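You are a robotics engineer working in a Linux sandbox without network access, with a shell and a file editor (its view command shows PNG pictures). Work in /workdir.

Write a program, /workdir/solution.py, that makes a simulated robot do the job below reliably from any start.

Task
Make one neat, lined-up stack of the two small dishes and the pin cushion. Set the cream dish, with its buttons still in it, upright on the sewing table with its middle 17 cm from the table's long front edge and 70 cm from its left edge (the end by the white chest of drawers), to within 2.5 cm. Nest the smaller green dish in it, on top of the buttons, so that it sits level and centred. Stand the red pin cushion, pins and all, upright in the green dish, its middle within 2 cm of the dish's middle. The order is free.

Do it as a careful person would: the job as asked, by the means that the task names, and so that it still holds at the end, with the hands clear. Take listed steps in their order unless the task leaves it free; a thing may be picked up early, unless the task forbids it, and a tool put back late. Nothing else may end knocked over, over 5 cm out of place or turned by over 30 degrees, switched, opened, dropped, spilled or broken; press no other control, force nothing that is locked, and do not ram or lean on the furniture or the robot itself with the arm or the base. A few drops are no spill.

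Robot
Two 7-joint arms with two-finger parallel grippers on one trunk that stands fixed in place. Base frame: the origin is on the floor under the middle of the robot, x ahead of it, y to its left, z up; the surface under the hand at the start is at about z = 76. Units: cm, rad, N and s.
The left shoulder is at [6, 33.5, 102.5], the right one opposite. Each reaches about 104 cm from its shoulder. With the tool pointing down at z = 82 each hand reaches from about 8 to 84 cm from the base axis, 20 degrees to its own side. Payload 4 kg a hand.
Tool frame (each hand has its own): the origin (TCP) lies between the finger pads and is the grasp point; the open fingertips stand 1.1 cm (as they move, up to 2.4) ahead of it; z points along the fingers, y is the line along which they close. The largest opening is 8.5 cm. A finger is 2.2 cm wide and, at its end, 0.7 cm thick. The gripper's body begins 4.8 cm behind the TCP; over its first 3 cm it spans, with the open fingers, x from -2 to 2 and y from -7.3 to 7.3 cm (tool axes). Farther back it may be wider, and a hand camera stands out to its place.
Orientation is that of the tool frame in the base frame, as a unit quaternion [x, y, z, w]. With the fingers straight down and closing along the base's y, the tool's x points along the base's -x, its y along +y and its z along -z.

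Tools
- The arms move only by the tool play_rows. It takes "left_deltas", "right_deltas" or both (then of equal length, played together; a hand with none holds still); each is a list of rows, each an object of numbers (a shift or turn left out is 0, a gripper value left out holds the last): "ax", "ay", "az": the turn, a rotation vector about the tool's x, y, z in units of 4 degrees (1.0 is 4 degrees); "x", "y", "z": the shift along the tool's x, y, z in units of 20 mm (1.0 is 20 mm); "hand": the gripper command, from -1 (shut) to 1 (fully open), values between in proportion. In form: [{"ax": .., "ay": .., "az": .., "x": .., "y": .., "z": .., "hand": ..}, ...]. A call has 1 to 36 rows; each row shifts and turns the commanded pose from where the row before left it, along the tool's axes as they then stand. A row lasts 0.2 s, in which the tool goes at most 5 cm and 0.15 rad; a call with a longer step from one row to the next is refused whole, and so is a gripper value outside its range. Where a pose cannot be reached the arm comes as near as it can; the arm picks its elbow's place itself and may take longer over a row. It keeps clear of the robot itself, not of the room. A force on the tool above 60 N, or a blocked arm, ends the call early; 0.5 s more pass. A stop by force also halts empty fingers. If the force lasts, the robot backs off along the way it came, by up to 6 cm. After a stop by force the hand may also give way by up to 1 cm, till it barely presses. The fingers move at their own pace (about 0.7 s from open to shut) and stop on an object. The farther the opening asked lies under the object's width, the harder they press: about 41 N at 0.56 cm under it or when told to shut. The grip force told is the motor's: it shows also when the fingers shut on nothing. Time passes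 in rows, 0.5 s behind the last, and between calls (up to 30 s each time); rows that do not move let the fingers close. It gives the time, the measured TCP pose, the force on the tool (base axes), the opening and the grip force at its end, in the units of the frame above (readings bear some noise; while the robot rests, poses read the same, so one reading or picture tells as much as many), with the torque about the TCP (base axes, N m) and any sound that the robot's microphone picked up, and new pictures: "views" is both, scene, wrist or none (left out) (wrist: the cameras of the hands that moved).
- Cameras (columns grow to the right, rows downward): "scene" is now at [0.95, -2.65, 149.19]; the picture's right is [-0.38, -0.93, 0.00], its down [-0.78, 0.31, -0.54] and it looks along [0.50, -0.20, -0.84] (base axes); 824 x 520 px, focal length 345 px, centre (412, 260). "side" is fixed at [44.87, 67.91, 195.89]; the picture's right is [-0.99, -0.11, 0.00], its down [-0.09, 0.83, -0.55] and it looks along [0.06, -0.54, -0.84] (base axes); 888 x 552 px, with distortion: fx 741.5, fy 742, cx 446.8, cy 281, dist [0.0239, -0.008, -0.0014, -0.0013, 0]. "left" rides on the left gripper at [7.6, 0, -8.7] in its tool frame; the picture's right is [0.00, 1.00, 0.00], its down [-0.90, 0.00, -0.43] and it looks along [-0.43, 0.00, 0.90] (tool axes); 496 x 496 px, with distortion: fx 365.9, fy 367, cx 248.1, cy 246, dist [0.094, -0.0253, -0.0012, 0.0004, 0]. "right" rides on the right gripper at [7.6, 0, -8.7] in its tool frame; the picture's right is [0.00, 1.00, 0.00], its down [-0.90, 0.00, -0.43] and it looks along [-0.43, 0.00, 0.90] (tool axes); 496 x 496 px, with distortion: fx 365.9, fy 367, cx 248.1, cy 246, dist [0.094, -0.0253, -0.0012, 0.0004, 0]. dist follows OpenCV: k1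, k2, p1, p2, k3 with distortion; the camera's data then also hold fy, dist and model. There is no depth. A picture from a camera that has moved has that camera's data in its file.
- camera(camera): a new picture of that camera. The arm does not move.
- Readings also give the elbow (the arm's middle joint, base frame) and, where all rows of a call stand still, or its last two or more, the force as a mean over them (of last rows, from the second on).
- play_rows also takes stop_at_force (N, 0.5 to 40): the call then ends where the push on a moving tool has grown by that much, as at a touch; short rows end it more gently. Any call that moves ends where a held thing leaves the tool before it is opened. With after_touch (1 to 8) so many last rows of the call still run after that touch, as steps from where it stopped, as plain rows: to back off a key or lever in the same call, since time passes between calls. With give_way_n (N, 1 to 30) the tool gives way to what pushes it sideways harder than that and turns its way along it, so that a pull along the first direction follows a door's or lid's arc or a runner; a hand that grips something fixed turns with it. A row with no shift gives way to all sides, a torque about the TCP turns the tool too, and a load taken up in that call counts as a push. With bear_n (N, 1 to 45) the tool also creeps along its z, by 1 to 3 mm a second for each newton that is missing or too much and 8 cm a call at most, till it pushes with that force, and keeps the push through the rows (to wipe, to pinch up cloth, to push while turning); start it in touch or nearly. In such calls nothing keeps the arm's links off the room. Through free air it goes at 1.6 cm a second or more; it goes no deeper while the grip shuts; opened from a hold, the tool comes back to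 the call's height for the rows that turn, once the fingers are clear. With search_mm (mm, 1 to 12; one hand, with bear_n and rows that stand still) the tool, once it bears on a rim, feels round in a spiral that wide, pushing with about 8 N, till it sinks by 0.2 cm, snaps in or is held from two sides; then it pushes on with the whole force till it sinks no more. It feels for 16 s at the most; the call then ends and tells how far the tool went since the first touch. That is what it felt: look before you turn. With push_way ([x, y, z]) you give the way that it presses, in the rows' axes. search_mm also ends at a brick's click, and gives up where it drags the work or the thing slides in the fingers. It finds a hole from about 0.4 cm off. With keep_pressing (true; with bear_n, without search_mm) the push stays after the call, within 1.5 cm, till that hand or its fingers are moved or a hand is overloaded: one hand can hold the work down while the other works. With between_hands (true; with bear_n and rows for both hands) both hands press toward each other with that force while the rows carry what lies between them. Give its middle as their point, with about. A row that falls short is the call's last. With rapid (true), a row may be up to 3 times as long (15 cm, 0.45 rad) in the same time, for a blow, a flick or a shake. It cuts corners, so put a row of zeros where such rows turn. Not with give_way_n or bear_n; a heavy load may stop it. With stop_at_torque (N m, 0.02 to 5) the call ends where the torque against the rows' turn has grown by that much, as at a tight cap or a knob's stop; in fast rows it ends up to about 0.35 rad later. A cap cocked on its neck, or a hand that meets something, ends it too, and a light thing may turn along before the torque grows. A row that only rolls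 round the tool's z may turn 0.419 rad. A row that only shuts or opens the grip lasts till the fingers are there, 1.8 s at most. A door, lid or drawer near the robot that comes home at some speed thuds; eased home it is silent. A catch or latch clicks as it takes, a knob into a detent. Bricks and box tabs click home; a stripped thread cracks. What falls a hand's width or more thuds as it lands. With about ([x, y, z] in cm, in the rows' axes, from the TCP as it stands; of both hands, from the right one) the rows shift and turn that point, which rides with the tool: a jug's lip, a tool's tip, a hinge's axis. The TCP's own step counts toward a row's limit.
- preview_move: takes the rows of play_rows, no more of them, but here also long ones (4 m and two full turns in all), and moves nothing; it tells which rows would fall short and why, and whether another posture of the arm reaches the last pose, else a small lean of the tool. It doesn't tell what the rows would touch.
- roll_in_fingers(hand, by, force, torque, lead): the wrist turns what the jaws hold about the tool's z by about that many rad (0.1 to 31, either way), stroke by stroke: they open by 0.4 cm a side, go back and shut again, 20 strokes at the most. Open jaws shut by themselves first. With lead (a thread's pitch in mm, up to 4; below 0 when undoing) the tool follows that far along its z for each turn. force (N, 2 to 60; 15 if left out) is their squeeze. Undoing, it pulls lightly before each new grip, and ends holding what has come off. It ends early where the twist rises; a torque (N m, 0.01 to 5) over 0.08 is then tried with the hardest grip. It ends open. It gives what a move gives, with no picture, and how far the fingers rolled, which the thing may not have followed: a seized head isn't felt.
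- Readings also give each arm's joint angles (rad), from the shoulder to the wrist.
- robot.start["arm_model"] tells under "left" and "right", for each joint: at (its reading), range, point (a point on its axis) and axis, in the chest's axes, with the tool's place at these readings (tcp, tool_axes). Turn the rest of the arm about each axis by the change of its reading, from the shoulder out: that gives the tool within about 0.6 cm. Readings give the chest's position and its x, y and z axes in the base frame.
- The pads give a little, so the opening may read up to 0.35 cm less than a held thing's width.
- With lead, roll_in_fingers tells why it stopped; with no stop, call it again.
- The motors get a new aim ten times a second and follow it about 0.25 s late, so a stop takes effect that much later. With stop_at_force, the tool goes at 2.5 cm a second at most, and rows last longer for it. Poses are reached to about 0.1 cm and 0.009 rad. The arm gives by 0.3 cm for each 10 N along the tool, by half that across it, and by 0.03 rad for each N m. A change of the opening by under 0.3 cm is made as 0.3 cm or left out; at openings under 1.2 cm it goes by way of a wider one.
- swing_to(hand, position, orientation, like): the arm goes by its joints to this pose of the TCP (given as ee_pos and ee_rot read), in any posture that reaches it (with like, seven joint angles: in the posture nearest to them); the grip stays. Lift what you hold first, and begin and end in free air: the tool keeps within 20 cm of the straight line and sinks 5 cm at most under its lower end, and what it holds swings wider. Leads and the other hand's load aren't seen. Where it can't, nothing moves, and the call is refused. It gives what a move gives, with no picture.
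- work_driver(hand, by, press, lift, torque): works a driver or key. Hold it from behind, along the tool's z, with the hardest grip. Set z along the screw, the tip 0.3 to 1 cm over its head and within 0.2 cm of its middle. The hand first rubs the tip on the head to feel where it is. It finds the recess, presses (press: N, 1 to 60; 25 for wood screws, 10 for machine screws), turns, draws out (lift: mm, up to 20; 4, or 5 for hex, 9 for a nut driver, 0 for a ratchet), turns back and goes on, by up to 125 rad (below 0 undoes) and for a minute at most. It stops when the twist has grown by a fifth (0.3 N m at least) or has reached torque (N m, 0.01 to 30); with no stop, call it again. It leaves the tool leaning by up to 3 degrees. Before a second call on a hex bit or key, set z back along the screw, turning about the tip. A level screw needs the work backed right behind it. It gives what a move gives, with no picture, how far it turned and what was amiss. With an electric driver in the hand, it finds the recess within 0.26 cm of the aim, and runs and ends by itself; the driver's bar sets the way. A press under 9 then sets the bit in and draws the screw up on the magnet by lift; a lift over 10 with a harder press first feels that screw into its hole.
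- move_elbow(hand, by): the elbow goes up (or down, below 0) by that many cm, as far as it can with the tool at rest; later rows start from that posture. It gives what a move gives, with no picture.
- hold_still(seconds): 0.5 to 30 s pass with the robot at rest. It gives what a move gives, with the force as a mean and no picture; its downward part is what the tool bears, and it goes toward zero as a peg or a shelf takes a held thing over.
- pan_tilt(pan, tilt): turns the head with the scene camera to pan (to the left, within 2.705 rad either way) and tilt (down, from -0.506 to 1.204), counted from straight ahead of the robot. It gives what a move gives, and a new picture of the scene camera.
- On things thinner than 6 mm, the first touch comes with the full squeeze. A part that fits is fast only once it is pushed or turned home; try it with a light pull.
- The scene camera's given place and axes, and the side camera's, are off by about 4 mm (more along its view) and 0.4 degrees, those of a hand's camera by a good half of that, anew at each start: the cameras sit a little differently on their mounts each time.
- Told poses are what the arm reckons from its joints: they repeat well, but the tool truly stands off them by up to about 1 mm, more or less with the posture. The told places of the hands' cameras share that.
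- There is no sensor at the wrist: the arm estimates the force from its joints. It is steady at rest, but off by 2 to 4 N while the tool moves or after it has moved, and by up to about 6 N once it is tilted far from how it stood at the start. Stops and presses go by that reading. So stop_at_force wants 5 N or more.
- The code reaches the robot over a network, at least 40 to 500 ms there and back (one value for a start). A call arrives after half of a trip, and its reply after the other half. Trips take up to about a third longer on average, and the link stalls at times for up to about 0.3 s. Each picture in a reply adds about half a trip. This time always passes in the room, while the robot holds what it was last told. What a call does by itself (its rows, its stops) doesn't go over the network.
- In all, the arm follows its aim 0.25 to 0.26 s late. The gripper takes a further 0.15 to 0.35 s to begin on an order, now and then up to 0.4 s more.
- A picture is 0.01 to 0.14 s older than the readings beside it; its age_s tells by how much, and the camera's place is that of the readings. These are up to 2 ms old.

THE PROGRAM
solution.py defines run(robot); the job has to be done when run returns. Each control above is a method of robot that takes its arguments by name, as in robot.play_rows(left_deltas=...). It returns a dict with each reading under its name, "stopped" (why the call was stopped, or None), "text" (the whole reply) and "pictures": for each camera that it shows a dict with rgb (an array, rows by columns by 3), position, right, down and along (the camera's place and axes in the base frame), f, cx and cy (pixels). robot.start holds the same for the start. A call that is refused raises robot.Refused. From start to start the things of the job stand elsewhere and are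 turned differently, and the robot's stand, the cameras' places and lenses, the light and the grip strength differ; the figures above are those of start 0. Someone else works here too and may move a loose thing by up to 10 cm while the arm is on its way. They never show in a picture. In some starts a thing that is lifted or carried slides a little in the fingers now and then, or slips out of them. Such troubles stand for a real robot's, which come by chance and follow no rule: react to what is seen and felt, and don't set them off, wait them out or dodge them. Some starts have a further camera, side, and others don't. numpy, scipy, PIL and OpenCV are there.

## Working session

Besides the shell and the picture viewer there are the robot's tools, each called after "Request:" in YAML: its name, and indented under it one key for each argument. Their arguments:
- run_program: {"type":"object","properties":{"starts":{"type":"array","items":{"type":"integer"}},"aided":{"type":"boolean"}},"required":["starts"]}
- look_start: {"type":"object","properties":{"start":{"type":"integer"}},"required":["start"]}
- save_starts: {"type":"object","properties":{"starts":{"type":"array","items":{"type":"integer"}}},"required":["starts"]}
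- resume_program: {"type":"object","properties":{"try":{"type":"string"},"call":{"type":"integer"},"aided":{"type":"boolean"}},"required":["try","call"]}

Start 0 reads:
clock: 0.0
left_ee_pos: [51.91, 16.12, 103.4]
left_ee_rot: [-0.001, 1.0, 0.0, 0.0]
left_contact_force: [0.0, 0.0, 0.0]
left_torque: [0.0, 0.0, 0.0]
left_finger_gap: 8.51
left_gripper_force: 0.1
left_joint angles: [-0.01, 0.515, -0.613, 1.307, 0.29, 1.407, 2.553]
left_elbow: [26.41, 33.9, 139.31]
right_ee_pos: [42.9, -16.65, 109.94]
right_ee_rot: [0.001, 1.0, 0.0, 0.0]
right_contact_force: [0.0, 0.0, 0.0]
right_torque: [0.0, 0.0, 0.0]
right_finger_gap: 8.51
right_gripper_force: 0.1
right_joint angles: [-0.175, 0.309, -0.824, 1.421, 0.225, 1.508, 2.503]
right_elbow: [18.01, -35.9, 142.71]
chest position: [0.01, -0.0, 102.48]
chest axes: [[1.0, -0.0002, 0.0], [0.0002, 1.0, 0.0], [0.0, 0.0, 1.0]]
head pan, tilt: [-0.384, 0.995]
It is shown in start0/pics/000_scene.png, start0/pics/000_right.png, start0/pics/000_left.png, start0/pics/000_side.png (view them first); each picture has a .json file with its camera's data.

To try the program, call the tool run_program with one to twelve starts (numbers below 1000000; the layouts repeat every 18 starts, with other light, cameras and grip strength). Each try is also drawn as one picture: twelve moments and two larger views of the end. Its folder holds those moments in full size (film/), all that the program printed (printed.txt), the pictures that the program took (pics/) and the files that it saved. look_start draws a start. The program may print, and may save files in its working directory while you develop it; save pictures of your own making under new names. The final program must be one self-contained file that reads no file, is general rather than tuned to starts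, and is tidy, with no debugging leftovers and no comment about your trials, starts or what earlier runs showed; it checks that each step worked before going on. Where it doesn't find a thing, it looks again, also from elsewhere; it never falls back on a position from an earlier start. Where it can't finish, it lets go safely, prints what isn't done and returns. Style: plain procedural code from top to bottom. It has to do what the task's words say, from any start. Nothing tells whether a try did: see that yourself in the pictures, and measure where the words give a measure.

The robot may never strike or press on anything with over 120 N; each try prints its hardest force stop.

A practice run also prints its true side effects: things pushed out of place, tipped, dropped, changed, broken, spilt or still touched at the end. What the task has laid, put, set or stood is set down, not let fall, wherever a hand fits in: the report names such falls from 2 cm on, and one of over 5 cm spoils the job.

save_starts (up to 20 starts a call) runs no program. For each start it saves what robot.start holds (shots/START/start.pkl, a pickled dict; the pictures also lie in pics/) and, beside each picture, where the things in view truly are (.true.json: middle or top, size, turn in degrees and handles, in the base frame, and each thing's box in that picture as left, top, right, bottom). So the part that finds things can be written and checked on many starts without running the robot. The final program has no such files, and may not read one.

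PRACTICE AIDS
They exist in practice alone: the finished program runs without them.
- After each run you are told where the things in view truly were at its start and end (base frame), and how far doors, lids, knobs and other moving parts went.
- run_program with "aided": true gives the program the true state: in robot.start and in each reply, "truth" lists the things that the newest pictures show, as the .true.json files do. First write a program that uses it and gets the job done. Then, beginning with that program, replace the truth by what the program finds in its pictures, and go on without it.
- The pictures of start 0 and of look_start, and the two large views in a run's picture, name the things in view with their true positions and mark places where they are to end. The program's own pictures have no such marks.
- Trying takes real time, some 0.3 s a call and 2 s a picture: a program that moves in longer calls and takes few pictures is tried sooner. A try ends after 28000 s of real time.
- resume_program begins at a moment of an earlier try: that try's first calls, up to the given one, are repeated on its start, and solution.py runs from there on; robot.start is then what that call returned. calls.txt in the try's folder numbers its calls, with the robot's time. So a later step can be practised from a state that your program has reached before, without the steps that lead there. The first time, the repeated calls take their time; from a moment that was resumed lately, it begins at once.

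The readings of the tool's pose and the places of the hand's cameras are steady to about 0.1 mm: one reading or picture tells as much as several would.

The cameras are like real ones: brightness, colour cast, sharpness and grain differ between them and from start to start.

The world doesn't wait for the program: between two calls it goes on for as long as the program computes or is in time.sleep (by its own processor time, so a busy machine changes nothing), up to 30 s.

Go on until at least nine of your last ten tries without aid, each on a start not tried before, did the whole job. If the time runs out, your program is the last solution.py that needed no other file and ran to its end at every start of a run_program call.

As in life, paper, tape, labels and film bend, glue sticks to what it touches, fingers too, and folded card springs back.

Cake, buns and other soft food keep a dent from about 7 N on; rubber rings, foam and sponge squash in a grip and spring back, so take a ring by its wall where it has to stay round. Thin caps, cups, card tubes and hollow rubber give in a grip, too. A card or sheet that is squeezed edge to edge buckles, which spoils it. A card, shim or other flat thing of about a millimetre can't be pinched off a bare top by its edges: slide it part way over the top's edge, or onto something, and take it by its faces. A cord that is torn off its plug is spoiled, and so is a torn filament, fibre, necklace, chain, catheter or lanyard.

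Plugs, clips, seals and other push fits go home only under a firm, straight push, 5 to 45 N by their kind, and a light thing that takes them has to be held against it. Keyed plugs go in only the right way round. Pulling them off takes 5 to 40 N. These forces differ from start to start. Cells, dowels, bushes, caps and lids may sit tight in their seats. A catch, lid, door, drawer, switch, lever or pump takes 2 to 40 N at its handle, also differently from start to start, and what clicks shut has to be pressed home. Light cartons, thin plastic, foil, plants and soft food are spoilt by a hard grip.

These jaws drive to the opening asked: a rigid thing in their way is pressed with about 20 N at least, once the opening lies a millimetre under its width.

```bash
cd /workdir; ls -laR . | head -50; for f in start0/pics/*.json; do echo $f; cat $f; echo; done; nproc; free -g; python3 -c "import cv2, scipy, numpy; print(cv2.__version__, scipy.__version__, numpy.__version__)"; pip list 2>/dev/null
```

```text
.:
total 16
drwxr-xr-x  4 agent agent 4096 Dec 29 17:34 .
drwxr-xr-x 22 root  root  4096 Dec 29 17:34 ..
drwxr-xr-x  2 agent agent 4096 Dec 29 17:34 pics
drwxr-xr-x  3 agent agent 4096 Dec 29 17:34 start0

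./pics:
total 8
drwxr-xr-x 2 agent agent 4096 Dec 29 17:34 .
drwxr-xr-x 4 agent agent 4096 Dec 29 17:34 ..

./start0:
total 12
drwxr-xr-x 3 agent agent 4096 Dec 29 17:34 .
drwxr-xr-x 4 agent agent 4096 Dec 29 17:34 ..
drwxr-xr-x 2 agent agent 4096 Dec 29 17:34 pics

./start0/pics:
total 1824
drwxr-xr-x 2 agent agent   4096 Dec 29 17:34 .
drwxr-xr-x 3 agent agent   4096 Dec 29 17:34 ..
-rw-r--r-- 1 agent agent    271 Jan  1  1970 000_left.json
-rw-r--r-- 1 agent agent 358985 Jan  1  1970 000_left.png
-rw-r--r-- 1 agent agent    269 Jan  1  1970 000_right.json
-rw-r--r-- 1 agent agent 274698 Jan  1  1970 000_right.png
-rw-r--r-- 1 agent agent    193 Jan  1  1970 000_scene.json
-rw-r--r-- 1 agent agent 566308 Jan  1  1970 000_scene.png
-rw-r--r-- 1 agent agent    276 Jan  1  1970 000_side.json
-rw-r--r-- 1 agent agent 631491 Jan  1  1970 000_side.png
start0/pics/000_left.json
{"position": [44.34, 16.12, 112.09], "right": [-0.0011, 1.0, 0.0002], "down": [0.9031, 0.0009, 0.4295], "along": [0.4295, 0.0006, -0.9031], "f": 365.9, "cx": 248.1, "cy": 246.0, "fy": 367.0, "dist": [0.094, -0.0253, -0.0012, 0.0004, 0], "model": "radial", "age_s": 0.103}
start0/pics/000_right.json
{"position": [35.21, -16.59, 118.64], "right": [0.0013, 1.0, 0.0018], "down": [0.9031, -0.002, 0.4295], "along": [0.4295, 0.001, -0.9031], "f": 365.9, "cx": 248.1, "cy": 246.0, "fy": 367.0, "dist": [0.094, -0.0253, -0.0012, 0.0004, 0], "model": "radial", "age_s": 0.13}
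start0/pics/000_scene.json
{"position": [0.95, -2.65, 149.19], "right": [-0.375, -0.927, 0.0], "down": [-0.7778, 0.3146, -0.5441], "along": [0.5044, -0.2041, -0.839], "f": 344.9, "cx": 412.0, "cy": 260.0, "age_s": 0.122}
start0/pics/000_side.json
{"position": [44.87, 67.91, 195.89], "right": [-0.9936, -0.1127, 0.0], "down": [-0.0945, 0.8329, -0.5453], "along": [0.0614, -0.5418, -0.8383], "f": 741.5, "cx": 446.8, "cy": 281.0, "fy": 742.0, "dist": [0.0239, -0.008, -0.0014, -0.0013, 0], "model": "radial", "age_s": 0.118}
2
               total        used        free      shared  buff/cache   available
Mem:               3           0           3           0           0           3
Swap:              0           0           0
4.12.0 1.16.1 2.3.5
```

View /workdir/start0/pics/000_scene.png

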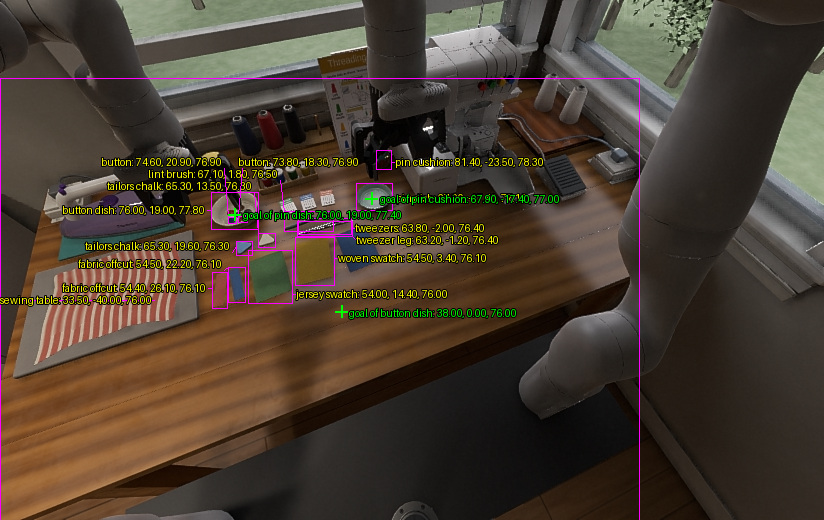

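View /workdir/start0/pics/000_right.png

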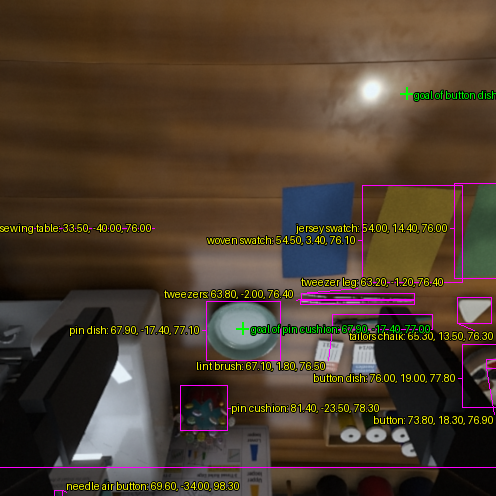

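View /workdir/start0/pics/000_left.png

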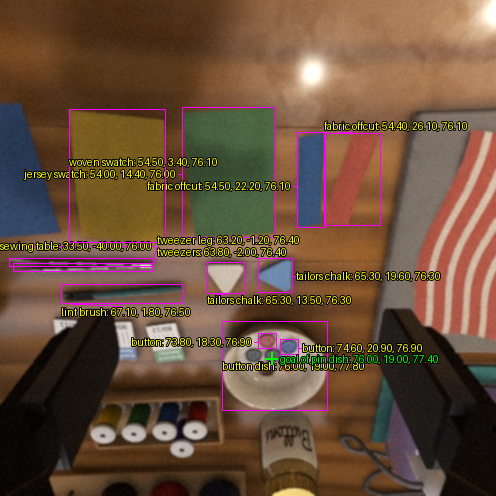

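View /workdir/start0/pics/000_side.png

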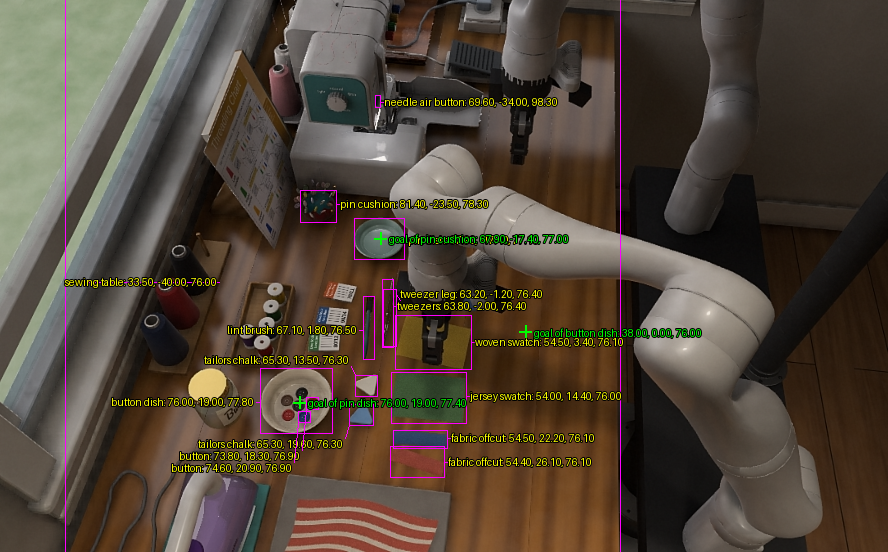

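Request:
save_starts:
  starts: [0,1,2,3,4,5,6,7,8,9,10,11,12,13,14,15,16,17]

```text
shots/0: start.pkl, pics/000_scene.true.json, pics/000_right.true.json, pics/000_left.true.json, pics/000_side.true.json
shots/1: start.pkl, pics/000_scene.true.json, pics/000_right.true.json, pics/000_left.true.json, pics/000_side.true.json
shots/2: start.pkl, pics/000_scene.true.json, pics/000_right.true.json, pics/000_left.true.json, pics/000_side.true.json
shots/3: start.pkl, pics/000_scene.true.json, pics/000_right.true.json, pics/000_left.true.json, pics/000_side.true.json
shots/4: start.pkl, pics/000_scene.true.json, pics/000_right.true.json, pics/000_left.true.json, pics/000_side.true.json
shots/5: start.pkl, pics/000_scene.true.json, pics/000_right.true.json, pics/000_left.true.json, pics/000_side.true.json
shots/6: start.pkl, pics/000_scene.true.json, pics/000_right.true.json, pics/000_left.true.json, pics/000_side.true.json
shots/7: start.pkl, pics/000_scene.true.json, pics/000_right.true.json, pics/000_left.true.json, pics/000_side.true.json
shots/8: start.pkl, pics/000_scene.true.json, pics/000_right.true.json, pics/000_left.true.json, pics/000_side.true.json
shots/9: start.pkl, pics/000_scene.true.json, pics/000_right.true.json, pics/000_left.true.json, pics/000_side.true.json
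shots/10: start.pkl, pics/000_scene.true.json, pics/000_right.true.json, pics/000_left.true.json, pics/000_side.true.json
shots/11: start.pkl, pics/000_scene.true.json, pics/000_right.true.json, pics/000_left.true.json, pics/000_side.true.json
shots/12: start.pkl, pics/000_scene.true.json, pics/000_right.true.json, pics/000_left.true.json, pics/000_side.true.json
shots/13: start.pkl, pics/000_scene.true.json, pics/000_right.true.json, pics/000_left.true.json, pics/000_side.true.json
shots/14: start.pkl, pics/000_scene.true.json, pics/000_right.true.json, pics/000_left.true.json, pics/000_side.true.json
shots/15: start.pkl, pics/000_scene.true.json, pics/000_right.true.json, pics/000_left.true.json, pics/000_side.true.json
shots/16: start.pkl, pics/000_scene.true.json, pics/000_right.true.json, pics/000_left.true.json, pics/000_side.true.json
shots/17: start.pkl, pics/000_scene.true.json, pics/000_right.true.json, pics/000_left.true.json, pics/000_side.true.json
```

```bash
cd /workdir; ls -R shots/0; cat shots/0/pics/000_scene.true.json; echo; python3 -c "
import pickle
s=pickle.load(open('shots/0/start.pkl','rb'))
for k,v in s.items():
    if k=='pictures':
        for c,p in v.items(): print(c,{a:(b if a!='rgb' else b.shape) for a,b in p.items()})
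    else: print(k,repr(v))
"
```

```text
shots/0:
pics
start.pkl

shots/0/pics:
000_left.json
000_left.png
000_left.true.json
000_right.json
000_right.png
000_right.true.json
000_scene.json
000_scene.png
000_scene.true.json
000_side.json
000_side.png
000_side.true.json
{"time_s": 0.0, "things": [{"name": "button dish", "centre": [76.0, 19.0, 77.8], "size": [12.0, 11.7, 3.7], "yaw": -90.0, "tilt": 0, "foot_top_z": [76.0, 79.7], "box": [211, 192, 258, 229]}, {"name": "sewing table", "top": [33.5, -40.0, 76.0], "size": [100.0, 22.0], "yaw": -90.0, "box": [0, 78, 639, 520]}, {"name": "pin dish", "centre": [67.9, -17.4, 77.1], "size": [10.0, 9.8, 2.2], "yaw": 172.0, "tilt": 0, "foot_top_z": [76.0, 78.2], "box": [356, 183, 392, 210]}, {"name": "pin cushion", "centre": [81.4, -23.5, 78.3], "size": [7.0, 6.6, 4.5], "yaw": -90.0, "tilt": 0, "foot_top_z": [76.0, 80.5], "box": [376, 150, 391, 169]}, {"name": "jersey swatch", "centre": [54.0, 14.4, 76.0], "corners": [[60.4, 10.3, 76.0], [60.0, 18.8, 76.0], [47.5, 18.5, 76.0], [47.9, 10.0, 76.0]], "top_z": 76.0, "own_corners": [[47.5, 18.5, 76.0], [47.9, 10.0, 76.0], [60.4, 10.3, 76.0], [60.0, 18.8, 76.0]], "lies_open": 1.0, "box": [248, 250, 292, 303]}, {"name": "fabric offcut", "centre": [54.5, 22.2, 76.1], "corners": [[59.3, 21.3, 76.1], [58.8, 23.8, 76.1], [49.7, 23.2, 76.1], [50.1, 20.8, 76.1]], "top_z": 76.3, "own_corners": [[49.7, 23.2, 76.1], [50.1, 20.8, 76.1], [59.3, 21.3, 76.1], [58.8, 23.8, 76.1]], "lies_open": 1.0, "box": [228, 267, 245, 302]}, {"name": "fabric offcut", "centre": [54.4, 26.1, 76.1], "corners": [[59.0, 26.5, 76.1], [50.0, 28.3, 76.1], [49.8, 25.8, 76.1], [58.8, 24.0, 76.1]], "top_z": 76.3, "own_corners": [[50.0, 28.3, 76.1], [49.8, 25.8, 76.1], [58.8, 24.0, 76.1], [59.0, 26.5, 76.1]], "lies_open": 1.0, "box":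 [212, 272, 227, 308]}, {"name": "tailors chalk", "centre": [65.3, 13.5, 76.3], "size": [4.1, 3.8, 0.7], "yaw": -90.0, "tilt": 0, "foot_top_z": [76.0, 76.7], "box": [258, 233, 275, 247]}, {"name": "tailors chalk", "centre": [65.3, 19.6, 76.3], "size": [4.1, 3.8, 0.7], "yaw": -60.0, "tilt": 0, "foot_top_z": [76.0, 76.7], "box": [236, 241, 252, 255]}, {"name": "woven swatch", "centre": [54.5, 3.4, 76.1], "corners": [[61.0, 6.9, 76.1], [48.6, 8.3, 76.1], [47.9, -0.1, 76.1], [60.3, -1.5, 76.1]], "top_z": 76.1, "own_corners": [[48.6, 8.3, 76.1], [47.9, -0.1, 76.1], [60.3, -1.5, 76.1], [61.0, 6.9, 76.1]], "lies_open": 1.0, "box": [295, 237, 334, 285]}, {"name": "tweezers", "centre": [63.8, -2.0, 76.4], "size": [15.0, 0.7, 0.8], "yaw": -90.0, "tilt": 0, "foot_top_z": [76.0, 76.8], "box": [298, 218, 351, 234]}, {"name": "needle air button", "centre": [69.6, -34.0, 98.3], "moves": "slides", "axis": [1.0, 0.0, 0.0], "now": -0.0, "shut_open": [0.0, 0.3]}, {"name": "tweezer leg", "centre": [63.2, -1.2, 76.4], "moves": "turns", "axis": [0.0, 0.0, 1.0], "pivot": [63.5, 4.5, 76.4], "now": -0.0, "shut_open": [0.0, 5.0], "box": [297, 221, 352, 236]}, {"name": "lint brush", "centre": [67.1, 1.8, 76.5], "size": [13.3, 1.4, 0.9], "yaw": -85.0, "tilt": 0, "foot_top_z": [76.0, 76.9], "box": [284, 211, 333, 231]}, {"name": "button", "centre": [73.8, 18.3, 76.9], "size": [2.2, 2.1, 0.4], "yaw": 110.0, "tilt": 0, "foot_top_z": [76.7, 77.1], "box": [238, 216, 247, 222]}, {"name": "button", "centre": [74.6, 20.9, 76.9], "size": [2.2, 2.1, 0.4], "yaw": 60.0, "tilt": 0, "foot_top_z": [76.7, 77.1], "box": [228, 217, 236, 223]}]}
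stopped None
text 'clock: 0.0\nleft_ee_pos: [51.91, 16.12, 103.4]\nleft_ee_rot: [-0.001, 1.0, 0.0, 0.0]\nleft_contact_force: [0.0, 0.0, 0.0]\nleft_torque: [0.0, 0.0, 0.0]\nleft_finger_gap: 8.51\nleft_gripper_force: 0.1\nleft_joint angles: [-0.01, 0.515, -0.613, 1.307, 0.29, 1.407, 2.553]\nleft_elbow: [26.41, 33.9, 139.31]\nright_ee_pos: [42.9, -16.65, 109.94]\nright_ee_rot: [0.001, 1.0, 0.0, 0.0]\nright_contact_force: [0.0, 0.0, 0.0]\nright_torque: [0.0, 0.0, 0.0]\nright_finger_gap: 8.51\nright_gripper_force: 0.1\nright_joint angles: [-0.175, 0.309, -0.824, 1.421, 0.225, 1.508, 2.503]\nright_elbow: [18.01, -35.9, 142.71]\nchest position: [0.01, -0.0, 102.48]\nchest axes: [[1.0, -0.0002, 0.0], [0.0002, 1.0, 0.0], [0.0, 0.0, 1.0]]\nhead pan, tilt: [-0.384, 0.995]'
clock 0.0
left_ee_pos [51.91, 16.12, 103.4]
left_ee_rot [-0.001, 1.0, 0.0, 0.0]
left_contact_force [0.0, 0.0, 0.0]
left_torque [0.0, 0.0, 0.0]
left_finger_gap 8.51
left_gripper_force 0.1
left_joint angles [-0.01, 0.515, -0.613, 1.307, 0.29, 1.407, 2.553]
left_elbow [26.41, 33.9, 139.31]
right_ee_pos [42.9, -16.65, 109.94]
right_ee_rot [0.001, 1.0, 0.0, 0.0]
right_contact_force [0.0, 0.0, 0.0]
right_torque [0.0, 0.0, 0.0]
right_finger_gap 8.51
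right_gripper_force 0.1
right_joint angles [-0.175, 0.309, -0.824, 1.421, 0.225, 1.508, 2.503]
right_elbow [18.01, -35.9, 142.71]
chest position [0.01, -0.0, 102.48]
chest axes [[1.0, -0.0002, 0.0], [0.0002, 1.0, 0.0], [0.0, 0.0, 1.0]]
head pan, tilt [-0.384, 0.995]
scene {'position': array([  0.95,  -2.65, 149.19]), 'right': array([-0.375, -0.927,  0.   ]), 'down': array([-0.7778,  0.3146, -0.5441]), 'along': array([ 0.5044, -0.2041, -0.839 ]), 'f': 344.9, 'cx': 412.0, 'cy': 260.0, 'age_s': 0.122, 'rgb': (520, 824, 3)}
right {'position': array([ 35.21, -16.59, 118.64]), 'right': array([0.0013, 1.    , 0.0018]), 'down': array([ 0.9031, -0.002 ,  0.4295]), 'along': array([ 0.4295,  0.001 , -0.9031]), 'f': 365.9, 'cx': 248.1, 'cy': 246.0, 'fy': 367.0, 'dist': array([ 0.094 , -0.0253, -0.0012,  0.0004,  0.    ]), 'model': 'radial', 'age_s': 0.13, 'rgb': (496, 496, 3)}
left {'position': array([ 44.34,  16.12, 112.09]), 'right': array([-1.1e-03,  1.0e+00,  2.0e-04]), 'down': array([9.031e-01, 9.000e-04, 4.295e-01]), 'along': array([ 4.295e-01,  6.000e-04, -9.031e-01]), 'f': 365.9, 'cx': 248.1, 'cy': 246.0, 'fy': 367.0, 'dist': array([ 0.094 , -0.0253, -0.0012,  0.0004,  0.    ]), 'model': 'radial', 'age_s': 0.103, 'rgb': (496, 496, 3)}
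side {'position': array([ 44.87,  67.91, 195.89]), 'right': array([-0.9936, -0.1127,  0.    ]), 'down': array([-0.0945,  0.8329, -0.5453]), 'along': array([ 0.0614, -0.5418, -0.8383]), 'f': 741.5, 'cx': 446.8, 'cy': 281.0, 'fy': 742.0, 'dist': array([ 0.0239, -0.008 , -0.0014, -0.0013,  0.    ]), 'model': 'radial', 'age_s': 0.118, 'rgb': (552, 888, 3)}
arm_model {'left': {'at': [-0.01082, 0.5147, -0.61174, 1.30812, 0.29007, 1.40621, 2.55394], 'range': [[-3.05433, 3.05433], [-2.19911, 2.19911], [-3.05433, 3.05433], [0.03491, 2.53073], [-3.05433, 3.05433], [-2.04204, 2.04204], [-3.05433, 3.05433]], 'point': [[6.0, 33.0, -12.84], [5.99, 33.54, 0.0], [16.34, 34.29, 18.31], [26.39, 33.87, 36.8], [43.2, 21.97, 33.59], [51.9, 16.17, 31.86], [51.89, 16.14, 15.11]], 'axis': [[0.0, 0.0, -1.0], [-0.0107, 0.9999, 0.0], [0.4923, 0.0053, 0.8704], [0.4911, 0.8239, -0.2827], [0.8219, -0.5458, -0.1631], [0.5532, 0.8331, -0.0006], [0.0002, -0.0008, -1.0]], 'slides': [False, False, False, False, False, False, False], 'tcp': [51.9, 16.13, 0.91], 'tool_axes': [[-1.0, -0.0016, -0.0002], [-0.0016, 1.0, -0.0008], [0.0002, -0.0008, -1.0]]}, 'right': {'at': [-0.17523, 0.30945, -0.8231, 1.4214, 0.2255, 1.50709, 2.5028], 'range': [[-3.05433, 3.05433], [-2.19911, 2.19911], [-3.05433, 3.05433], [0.03491, 2.53073], [-3.05433, 3.05433], [-2.04204, 2.04204], [-3.05433, 3.05433]], 'point': [[6.0, -33.0, -12.84], [5.91, -33.53, 0.0], [12.1, -35.27, 20.04], [18.05, -35.89, 40.22], [34.4, -22.99, 39.05], [42.88, -16.68, 38.39], [42.87, -16.66, 21.64]], 'axis': [[0.0, 0.0, 1.0], [0.1743, 0.9847, 0.0], [-0.2999, 0.0531, -0.9525], [-0.5692, 0.7913, 0.2233], [-0.8017, -0.5945, 0.0629], [-0.5956, 0.8033, 0.0002], [-0.0005, -0.0006, 1.0]], 'slides': [False, False, False, False, False, False, False], 'tcp': [42.88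, -16.65, 7.44], 'tool_axes': [[-1.0, 0.0008, -0.0005], [0.0008, 1.0, 0.0006], [0.0005, 0.0006, -1.0]]}}
```

```bash
cd /workdir; cat > summ.py <<'E'
import pickle, json, glob, sys
for i in map(int, sys.argv[1:]):
    s=pickle.load(open(f'shots/{i}/start.pkl','rb'))
    th={}
    btn=set()
    for f in glob.glob(f'shots/{i}/pics/*.true.json'):
        for t in json.load(open(f))['things']:
            if t['name']=='button': btn.add(tuple(t['centre']))
            th[t['name']]=t
    print(i, list(s['pictures']), s['head pan, tilt'], 'L',s['left_ee_pos'],'R',s['right_ee_pos'], s['chest position'], s['chest axes'][0])
    for n in ['button dish','pin dish','pin cushion','sewing table','needle air button']:
        t=th.get(n)
        if t: print('    ',n,{k:v for k,v in t.items() if k not in('name','box')})
    print('    ', btn)
    print('    ', sorted(th))
E
python3 summ.py $(seq 0 17)
```

```text
0 ['scene', 'right', 'left', 'side'] [-0.384, 0.995] L [51.91, 16.12, 103.4] R [42.9, -16.65, 109.94] [0.01, -0.0, 102.48] [1.0, -0.0002, 0.0]
     button dish {'centre': [76.0, 19.0, 77.8], 'size': [12.0, 11.7, 3.7], 'yaw': -90.0, 'tilt': 0, 'foot_top_z': [76.0, 79.7]}
     pin dish {'centre': [67.9, -17.4, 77.1], 'size': [10.0, 9.8, 2.2], 'yaw': 172.0, 'tilt': 0, 'foot_top_z': [76.0, 78.2]}
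     pin cushion {'centre': [81.4, -23.5, 78.3], 'size': [7.0, 6.6, 4.5], 'yaw': -90.0, 'tilt': 0, 'foot_top_z': [76.0, 80.5]}
     sewing table {'top': [33.5, -40.0, 76.0], 'size': [100.0, 22.0], 'yaw': -90.0}
     needle air button {'centre': [69.6, -34.0, 98.3], 'moves': 'slides', 'axis': [1.0, 0.0, 0.0], 'now': -0.0, 'shut_open': [0.0, 0.3]}
     {(74.6, 20.9, 76.9), (73.8, 18.3, 76.9)}
     ['button', 'button dish', 'fabric offcut', 'jersey swatch', 'lint brush', 'needle air button', 'pin cushion', 'pin dish', 'sewing table', 'tailors chalk', 'tweezer leg', 'tweezers', 'woven swatch']
1 ['scene', 'right', 'left', 'side'] [-0.469, 0.948] L [49.17, 23.17, 104.2] R [50.77, -19.41, 103.23] [0.01, -0.01, 102.47] [1.0, -0.0002, 0.0]
     button dish {'centre': [76.0, 19.0, 77.8], 'size': [12.0, 11.7, 3.7], 'yaw': -90.0, 'tilt': 0, 'foot_top_z': [76.0, 79.7]}
     pin dish {'centre': [69.4, -18.6, 77.1], 'size': [10.0, 9.8, 2.2], 'yaw': -175.0, 'tilt': 0, 'foot_top_z': [76.0, 78.2]}
     pin cushion {'centre': [81.4, -23.5, 78.3], 'size': [7.0, 6.6, 4.5], 'yaw': -90.0, 'tilt': 0, 'foot_top_z': [76.0, 80.5]}
     sewing table {'top': [33.5, -40.0, 76.0], 'size': [100.0, 22.0], 'yaw': -90.0}
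     set()
     ['button dish', 'fabric offcut', 'feed dog', 'foot pressure dial', 'jersey swatch', 'needle bar', 'pin cushion', 'pin dish', 'pink thread', 'presser foot', 'red tension dial', 'sewing table', 'tailors chalk', 'woven swatch']
2 ['scene', 'right', 'left', 'side'] [-0.199, 0.918] L [33.64, 54.41, 111.43] R [39.98, -22.75, 111.02] [0.01, -0.0, 102.48] [1.0, -0.0002, 0.0]
     button dish {'centre': [86.0, 14.0, 77.8], 'size': [12.0, 11.7, 3.7], 'yaw': -90.0, 'tilt': 0, 'foot_top_z': [76.0, 79.7]}
     pin dish {'centre': [78.3, -20.8, 77.1], 'size': [10.0, 9.8, 2.2], 'yaw': 97.0, 'tilt': 0, 'foot_top_z': [76.0, 78.2]}
     pin cushion {'centre': [91.4, -28.5, 78.3], 'size': [7.0, 6.6, 4.5], 'yaw': -90.0, 'tilt': 0, 'foot_top_z': [76.0, 80.5]}
     sewing table {'top': [43.5, -45.0, 76.0], 'size': [100.0, 22.0], 'yaw': -90.0}
     needle air button {'centre': [79.6, -39.0, 98.3], 'moves': 'slides', 'axis': [1.0, 0.0, 0.0], 'now': -0.0, 'shut_open': [0.0, 0.3]}
     set()
     ['button dish', 'needle air button', 'pin cushion', 'pin dish', 'sewing table', 'woven swatch']
3 ['scene', 'right', 'left', 'side'] [-0.361, 0.857] L [43.17, 15.95, 107.34] R [41.87, -19.04, 108.56] [0.01, -0.0, 102.48] [1.0, -0.0002, 0.0]
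     button dish {'centre': [86.0, 14.0, 77.8], 'size': [12.0, 11.7, 3.7], 'yaw': -90.0, 'tilt': 0, 'foot_top_z': [76.0, 79.7]}
     pin dish {'centre': [79.0, -24.0, 77.1], 'size': [10.0, 9.8, 2.2], 'yaw': 155.0, 'tilt': 0, 'foot_top_z': [76.0, 78.2]}
     pin cushion {'centre': [91.4, -28.5, 78.3], 'size': [7.0, 6.6, 4.5], 'yaw': -90.0, 'tilt': 0, 'foot_top_z': [76.0, 80.5]}
     sewing table {'top': [43.5, -45.0, 76.0], 'size': [100.0, 22.0], 'yaw': -90.0}
     set()
     ['button dish', 'fabric offcut', 'jersey swatch', 'pin cushion', 'pin dish', 'sewing table', 'tailors chalk', 'woven swatch']
4 ['scene', 'right', 'left', 'side'] [-0.49, 0.998] L [44.27, 12.25, 109.53] R [45.91, -29.12, 102.04] [0.0, 0.01, 102.49] [1.0, -0.0002, 0.0]
     button dish {'centre': [76.0, 19.0, 77.8], 'size': [12.0, 11.7, 3.7], 'yaw': -90.0, 'tilt': 0, 'foot_top_z': [76.0, 79.7]}
     pin dish {'centre': [67.5, -21.2, 77.1], 'size': [10.0, 9.8, 2.2], 'yaw': -166.0, 'tilt': 0, 'foot_top_z': [76.0, 78.2]}
     pin cushion {'centre': [81.4, -23.5, 78.3], 'size': [7.0, 6.6, 4.5], 'yaw': -90.0, 'tilt': 0, 'foot_top_z': [76.0, 80.5]}
     sewing table {'top': [33.5, -40.0, 76.0], 'size': [100.0, 22.0], 'yaw': -90.0}
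     needle air button {'centre': [69.6, -34.0, 98.3], 'moves': 'slides', 'axis': [1.0, 0.0, 0.0], 'now': -0.0, 'shut_open': [0.0, 0.3]}
     set()
     ['blue tension dial', 'button dish', 'feed dog', 'foot pressure dial', 'green tension dial', 'jersey swatch', 'needle air button', 'needle bar', 'pin cushion', 'pin dish', 'pink thread', 'presser foot', 'red tension dial', 'sewing table', 'woven swatch', 'yellow tension dial']
5 ['scene', 'right', 'left', 'side'] [-0.157, 0.833] L [32.22, 55.98, 111.65] R [42.5, -17.59, 108.05] [0.02, 0.01, 102.48] [1.0, -0.0002, 0.0]
     button dish {'centre': [86.0, 19.0, 77.8], 'size': [12.0, 11.7, 3.7], 'yaw': -90.0, 'tilt': 0, 'foot_top_z': [76.0, 79.7]}
     pin dish {'centre': [77.6, -17.0, 77.1], 'size': [10.0, 9.8, 2.2], 'yaw': 57.0, 'tilt': 0, 'foot_top_z': [76.0, 78.2]}
     pin cushion {'centre': [91.4, -23.5, 78.3], 'size': [7.0, 6.6, 4.5], 'yaw': -90.0, 'tilt': 0, 'foot_top_z': [76.0, 80.5]}
     sewing table {'top': [43.5, -40.0, 76.0], 'size': [100.0, 22.0], 'yaw': -90.0}
     set()
     ['button dish', 'pin cushion', 'pin dish', 'sewing table', 'woven swatch']
6 ['scene', 'right', 'left', 'side'] [-0.017, 0.841] L [33.6, 54.33, 105.53] R [51.26, -32.44, 100.9] [0.02, 0.01, 102.48] [1.0, 0.0, 0.0]
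     button dish {'centre': [85.7, 16.6, 77.8], 'size': [12.0, 11.7, 3.7], 'yaw': -97.0, 'tilt': 0, 'foot_top_z': [76.0, 79.7]}
     pin dish {'centre': [79.2, -23.7, 77.1], 'size': [10.0, 9.8, 2.2], 'yaw': 79.0, 'tilt': 0, 'foot_top_z': [76.0, 78.2]}
     pin cushion {'centre': [91.4, -28.4, 78.3], 'size': [7.0, 6.6, 4.5], 'yaw': -90.0, 'tilt': 0, 'foot_top_z': [76.0, 80.5]}
     sewing table {'top': [43.5, -45.0, 76.0], 'size': [100.0, 22.0], 'yaw': -90.0}
     needle air button {'centre': [79.6, -39.0, 98.3], 'moves': 'slides', 'axis': [1.0, 0.0, 0.0], 'now': -0.0, 'shut_open': [0.0, 0.3]}
     set()
     ['blue tension dial', 'button dish', 'feed dog', 'foot pressure dial', 'front cover', 'green tension dial', 'needle air button', 'needle bar', 'pin cushion', 'pin dish', 'pink thread', 'presser foot', 'red tension dial', 'sewing table', 'woven swatch', 'yellow tension dial']
7 ['scene', 'right', 'left', 'side'] [-0.435, 1.021] L [49.85, 21.73, 104.22] R [43.65, -14.42, 109.72] [0.01, 0.01, 102.48] [1.0, -0.0002, 0.0]
     button dish {'centre': [74.9, 26.1, 77.8], 'size': [12.0, 11.7, 3.7], 'yaw': -88.0, 'tilt': 0, 'foot_top_z': [76.0, 79.7]}
     pin dish {'centre': [69.5, -7.8, 77.1], 'size': [10.0, 9.8, 2.2], 'yaw': -90.0, 'tilt': 0, 'foot_top_z': [76.0, 78.2]}
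     pin cushion {'centre': [81.4, -18.5, 78.3], 'size': [7.0, 6.6, 4.5], 'yaw': -90.0, 'tilt': 0, 'foot_top_z': [76.0, 80.5]}
     sewing table {'top': [33.5, -35.0, 76.0], 'size': [100.0, 22.0], 'yaw': -90.0}
     needle air button {'centre': [69.6, -29.0, 98.3], 'moves': 'slides', 'axis': [1.0, 0.0, 0.0], 'now': -0.0, 'shut_open': [0.0, 0.3]}
     {(72.7, 25.3, 76.9)}
     ['button', 'button dish', 'fabric offcut', 'foot pressure dial', 'jersey swatch', 'lint brush', 'needle air button', 'pin cushion', 'pin dish', 'sewing table', 'tailors chalk', 'tweezer leg', 'tweezers', 'woven swatch']
8 ['scene', 'right', 'left', 'side'] [-0.494, 1.037] L [30.5, 57.75, 109.81] R [48.99, -23.67, 101.42] [-0.01, -0.0, 102.5] [1.0, -0.0002, 0.0]
     button dish {'centre': [76.0, 24.0, 77.8], 'size': [12.0, 11.7, 3.7], 'yaw': -90.0, 'tilt': 0, 'foot_top_z': [76.0, 79.7]}
     pin dish {'centre': [67.9, -11.1, 77.1], 'size': [10.0, 9.8, 2.2], 'yaw': 69.0, 'tilt': 0, 'foot_top_z': [76.0, 78.2]}
     pin cushion {'centre': [81.4, -18.5, 78.3], 'size': [7.0, 6.6, 4.5], 'yaw': -90.0, 'tilt': 0, 'foot_top_z': [76.0, 80.5]}
     sewing table {'top': [33.5, -35.0, 76.0], 'size': [100.0, 22.0], 'yaw': -90.0}
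     set()
     ['blue tension dial', 'button dish', 'feed dog', 'foot pressure dial', 'green tension dial', 'needle bar', 'pin cushion', 'pin dish', 'pink thread', 'presser foot', 'red tension dial', 'serger', 'sewing table', 'white thread tail', 'woven swatch', 'yellow tension dial']
9 ['scene', 'right', 'left', 'side'] [-0.161, 0.927] L [41.72, 64.08, 103.74] R [41.82, -18.97, 111.05] [-0.02, -0.01, 102.49] [1.0, 0.0, 0.0]
     button dish {'centre': [81.0, 19.0, 77.8], 'size': [12.0, 11.7, 3.7], 'yaw': -90.0, 'tilt': 0, 'foot_top_z': [76.0, 79.7]}
     pin dish {'centre': [72.9, -16.8, 77.1], 'size': [10.0, 9.8, 2.2], 'yaw': 137.0, 'tilt': 0, 'foot_top_z': [76.0, 78.2]}
     pin cushion {'centre': [86.4, -23.4, 78.3], 'size': [7.0, 6.6, 4.5], 'yaw': -90.0, 'tilt': 0, 'foot_top_z': [76.0, 80.5]}
     sewing table {'top': [38.5, -40.0, 76.0], 'size': [100.0, 22.0], 'yaw': -90.0}
     set()
     ['button dish', 'foot pressure dial', 'needle bar', 'pin cushion', 'pin dish', 'pink thread', 'red tension dial', 'sewing table', 'striped fabric', 'wool pressing mat', 'woven swatch']
10 ['scene', 'right', 'left', 'side'] [-0.12, 0.841] L [51.02, 18.79, 103.77] R [44.81, -30.77, 107.79] [-0.0, -0.02, 102.49] [1.0, -0.0002, 0.0]
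     button dish {'centre': [81.0, 14.0, 77.8], 'size': [12.0, 11.7, 3.7], 'yaw': -90.0, 'tilt': 0, 'foot_top_z': [76.0, 79.7]}
     pin dish {'centre': [75.8, -20.0, 77.1], 'size': [10.0, 9.8, 2.2], 'yaw': 3.0, 'tilt': 0, 'foot_top_z': [76.0, 78.2]}
     pin cushion {'centre': [86.4, -28.5, 78.3], 'size': [7.0, 6.6, 4.5], 'yaw': -90.0, 'tilt': 0, 'foot_top_z': [76.0, 80.5]}
     sewing table {'top': [38.5, -45.0, 76.0], 'size': [100.0, 22.0], 'yaw': -90.0}
     needle air button {'centre': [74.6, -39.0, 98.3], 'moves': 'slides', 'axis': [1.0, 0.0, 0.0], 'now': -0.0, 'shut_open': [0.0, 0.3]}
     set()
     ['button dish', 'fabric offcut', 'foot pressure dial', 'green tension dial', 'jersey swatch', 'needle air button', 'needle bar', 'pin cushion', 'pin dish', 'red tension dial', 'sewing table', 'tailors chalk', 'woven swatch']
11 ['scene', 'right', 'left', 'side'] [0.18, 0.963] L [50.41, 20.45, 103.1] R [42.58, -17.28, 107.1] [-0.0, -0.0, 102.48] [1.0, -0.0002, 0.0]
     button dish {'centre': [81.0, 19.0, 77.8], 'size': [12.0, 11.7, 3.7], 'yaw': -90.0, 'tilt': 0, 'foot_top_z': [76.0, 79.7]}
     pin dish {'centre': [74.3, -17.8, 77.1], 'size': [10.0, 9.8, 2.2], 'yaw': -110.0, 'tilt': 0, 'foot_top_z': [76.0, 78.2]}
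     pin cushion {'centre': [86.4, -23.5, 78.3], 'size': [7.0, 6.6, 4.5], 'yaw': -90.0, 'tilt': 0, 'foot_top_z': [76.0, 80.5]}
     sewing table {'top': [38.5, -40.0, 76.0], 'size': [100.0, 22.0], 'yaw': -90.0}
     {(79.6, 20.9, 76.9), (78.8, 18.3, 76.9)}
     ['button', 'button dish', 'fabric offcut', 'jersey swatch', 'lint brush', 'pin cushion', 'pin dish', 'sewing table', 'tailors chalk', 'tweezer leg', 'tweezers', 'woven swatch']
12 ['scene', 'right', 'left', 'side'] [0.003, 0.986] L [33.63, 54.28, 105.88] R [49.44, -22.59, 102.44] [0.0, 0.0, 102.48] [1.0, -0.0002, 0.0]
     button dish {'centre': [81.0, 14.0, 77.8], 'size': [12.0, 11.7, 3.7], 'yaw': -90.0, 'tilt': 0, 'foot_top_z': [76.0, 79.7]}
     pin dish {'centre': [72.8, -20.3, 77.1], 'size': [10.0, 9.8, 2.2], 'yaw': -84.0, 'tilt': 0, 'foot_top_z': [76.0, 78.2]}
     pin cushion {'centre': [86.4, -28.5, 78.3], 'size': [7.0, 6.6, 4.5], 'yaw': -90.0, 'tilt': 0, 'foot_top_z': [76.0, 80.5]}
     sewing table {'top': [38.5, -45.0, 76.0], 'size': [100.0, 22.0], 'yaw': -90.0}
     set()
     ['button dish', 'button pin', 'foot pressure dial', 'green tension dial', 'lint brush', 'pin cushion', 'pin dish', 'pink thread', 'presser foot', 'red tension dial', 'sewing table', 'tweezer leg', 'tweezers', 'woven swatch']
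13 ['scene', 'right', 'left', 'side'] [-0.365, 0.932] L [49.3, 22.87, 102.16] R [48.47, -24.49, 101.75] [-0.0, -0.01, 102.5] [1.0, -0.0002, 0.0]
     button dish {'centre': [81.0, 24.0, 77.8], 'size': [12.0, 11.7, 3.7], 'yaw': -90.0, 'tilt': 0, 'foot_top_z': [76.0, 79.7]}
     pin dish {'centre': [72.6, -11.3, 77.1], 'size': [10.0, 9.8, 2.2], 'yaw': 1.0, 'tilt': 0, 'foot_top_z': [76.0, 78.2]}
     pin cushion {'centre': [86.4, -18.5, 78.3], 'size': [7.0, 6.6, 4.5], 'yaw': -90.0, 'tilt': 0, 'foot_top_z': [76.0, 80.5]}
     sewing table {'top': [38.5, -35.0, 76.0], 'size': [100.0, 22.0], 'yaw': -90.0}
     needle air button {'centre': [74.6, -29.0, 98.3], 'moves': 'slides', 'axis': [1.0, 0.0, 0.0], 'now': -0.0, 'shut_open': [0.0, 0.3]}
     set()
     ['button dish', 'fabric offcut', 'feed dog', 'foot pressure dial', 'green tension dial', 'jersey swatch', 'needle air button', 'pin cushion', 'pin dish', 'presser foot', 'red tension dial', 'sewing table', 'tailors chalk', 'woven swatch']
14 ['scene', 'right', 'left', 'side'] [-0.18, 0.998] L [52.43, 14.29, 103.23] R [44.91, -30.5, 106.46] [0.01, 0.0, 102.47] [1.0, -0.0002, 0.0]
     button dish {'centre': [76.0, 14.0, 77.8], 'size': [12.0, 11.7, 3.7], 'yaw': -90.0, 'tilt': 0, 'foot_top_z': [76.0, 79.7]}
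     pin dish {'centre': [70.7, -20.5, 77.1], 'size': [10.0, 9.8, 2.2], 'yaw': 94.0, 'tilt': 0, 'foot_top_z': [76.0, 78.2]}
     pin cushion {'centre': [81.4, -28.5, 78.3], 'size': [7.0, 6.6, 4.5], 'yaw': -90.0, 'tilt': 0, 'foot_top_z': [76.0, 80.5]}
     sewing table {'top': [33.5, -45.0, 76.0], 'size': [100.0, 22.0], 'yaw': -90.0}
     needle air button {'centre': [69.6, -39.0, 98.3], 'moves': 'slides', 'axis': [1.0, 0.0, 0.0], 'now': -0.0, 'shut_open': [0.0, 0.3]}
     {(73.8, 13.3, 76.9)}
     ['button', 'button dish', 'fabric offcut', 'foot pressure dial', 'green tension dial', 'jersey swatch', 'needle air button', 'needle bar', 'pin cushion', 'pin dish', 'red tension dial', 'sewing table', 'tailors chalk', 'woven swatch']
15 ['scene', 'right', 'left', 'side'] [-0.291, 1.025] L [42.07, 63.69, 103.74] R [47.06, -27.17, 106.38] [-0.01, 0.0, 102.47] [1.0, -0.0002, 0.0]
     button dish {'centre': [86.0, 19.0, 77.8], 'size': [12.0, 11.7, 3.7], 'yaw': -90.0, 'tilt': 0, 'foot_top_z': [76.0, 79.7]}
     pin dish {'centre': [78.8, -20.0, 77.1], 'size': [10.0, 9.8, 2.2], 'yaw': 61.0, 'tilt': 0, 'foot_top_z': [76.0, 78.2]}
     pin cushion {'centre': [91.4, -23.5, 78.3], 'size': [7.0, 6.6, 4.5], 'yaw': -90.0, 'tilt': 0, 'foot_top_z': [76.0, 80.5]}
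     sewing table {'top': [43.5, -40.0, 76.0], 'size': [100.0, 22.0], 'yaw': -90.0}
     needle air button {'centre': [79.6, -34.0, 98.3], 'moves': 'slides', 'axis': [1.0, 0.0, 0.0], 'now': -0.0, 'shut_open': [0.0, 0.3]}
     set()
     ['blue tension dial', 'button dish', 'feed dog', 'foot pressure dial', 'green tension dial', 'needle air button', 'needle bar', 'pin cushion', 'pin dish', 'pink thread', 'presser foot', 'red tension dial', 'sewing table', 'striped fabric', 'woven swatch', 'yellow tension dial']
16 ['scene', 'right', 'left', 'side'] [0.124, 0.892] L [32.23, 55.86, 105.83] R [48.88, -23.81, 105.77] [0.0, 0.01, 102.48] [1.0, -0.0002, 0.0]
     button dish {'centre': [81.0, 19.0, 77.8], 'size': [12.0, 11.7, 3.7], 'yaw': -90.0, 'tilt': 0, 'foot_top_z': [76.0, 79.7]}
     pin dish {'centre': [73.5, -17.6, 77.1], 'size': [10.0, 9.8, 2.2], 'yaw': 127.0, 'tilt': 0, 'foot_top_z': [76.0, 78.2]}
     pin cushion {'centre': [86.4, -23.5, 78.3], 'size': [7.0, 6.6, 4.5], 'yaw': -90.0, 'tilt': 0, 'foot_top_z': [76.0, 80.5]}
     sewing table {'top': [38.5, -40.0, 76.0], 'size': [100.0, 22.0], 'yaw': -90.0}
     set()
     ['blue tension dial', 'button dish', 'feed dog', 'foot pressure dial', 'green tension dial', 'needle bar', 'pin cushion', 'pin dish', 'pink thread', 'presser foot', 'red tension dial', 'sewing table', 'white thread tail', 'woven swatch', 'yellow tension dial']
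17 ['scene', 'right', 'left', 'side'] [-0.271, 0.967] L [50.86, 19.12, 104.21] R [48.75, -24.12, 106.02] [0.0, 0.01, 102.48] [1.0, -0.0002, 0.0]
     button dish {'centre': [86.0, 19.0, 77.8], 'size': [12.0, 11.7, 3.7], 'yaw': -90.0, 'tilt': 0, 'foot_top_z': [76.0, 79.7]}
     pin dish {'centre': [78.3, -18.4, 77.1], 'size': [10.0, 9.8, 2.2], 'yaw': 31.0, 'tilt': 0, 'foot_top_z': [76.0, 78.2]}
     pin cushion {'centre': [91.4, -23.5, 78.3], 'size': [7.0, 6.6, 4.5], 'yaw': -90.0, 'tilt': 0, 'foot_top_z': [76.0, 80.5]}
     sewing table {'top': [43.5, -40.0, 76.0], 'size': [100.0, 22.0], 'yaw': -90.0}
     set()
     ['button dish', 'fabric offcut', 'foot pressure dial', 'green tension dial', 'jersey swatch', 'needle bar', 'pin cushion', 'pin dish', 'red tension dial', 'sewing table', 'tailors chalk', 'tweezers', 'woven swatch']
```

```bash
cd /workdir; mkdir -p v; cat > mont.py <<'E'
import pickle, cv2, numpy as np, sys
cam=sys.argv[1]; out=sys.argv[2]; cols=int(sys.argv[3]); sc=float(sys.argv[4])
ims=[]
for i in map(int, sys.argv[5:]):
    s=pickle.load(open(f'shots/{i}/start.pkl','rb'))
    if cam not in s['pictures']: continue
    im=s['pictures'][cam]['rgb'][:,:,::-1].copy()
    im=cv2.resize(im,None,fx=sc,fy=sc,interpolation=cv2.INTER_AREA)
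    cv2.putText(im,str(i),(5,25),0,0.9,(0,255,255),2)
    ims.append(im)
h=max(i.shape[0] for i in ims); w=max(i.shape[1] for i in ims)
rows=(len(ims)+cols-1)//cols
M=np.zeros((rows*h,cols*w,3),np.uint8)
for k,im in enumerate(ims):
    M[k//cols*h:k//cols*h+im.shape[0],k%cols*w:k%cols*w+im.shape[1]]=im
cv2.imwrite(out,M)
E
python3 mont.py scene v/sc1.png 2 1 0 1 2 3 4 5;python3 mont.py scene v/sc2.png 2 1 6 7 8 9 10 11;python3 mont.py scene v/sc3.png 2 1 12 13 14 15 16 17
```

```text
(no output)
```

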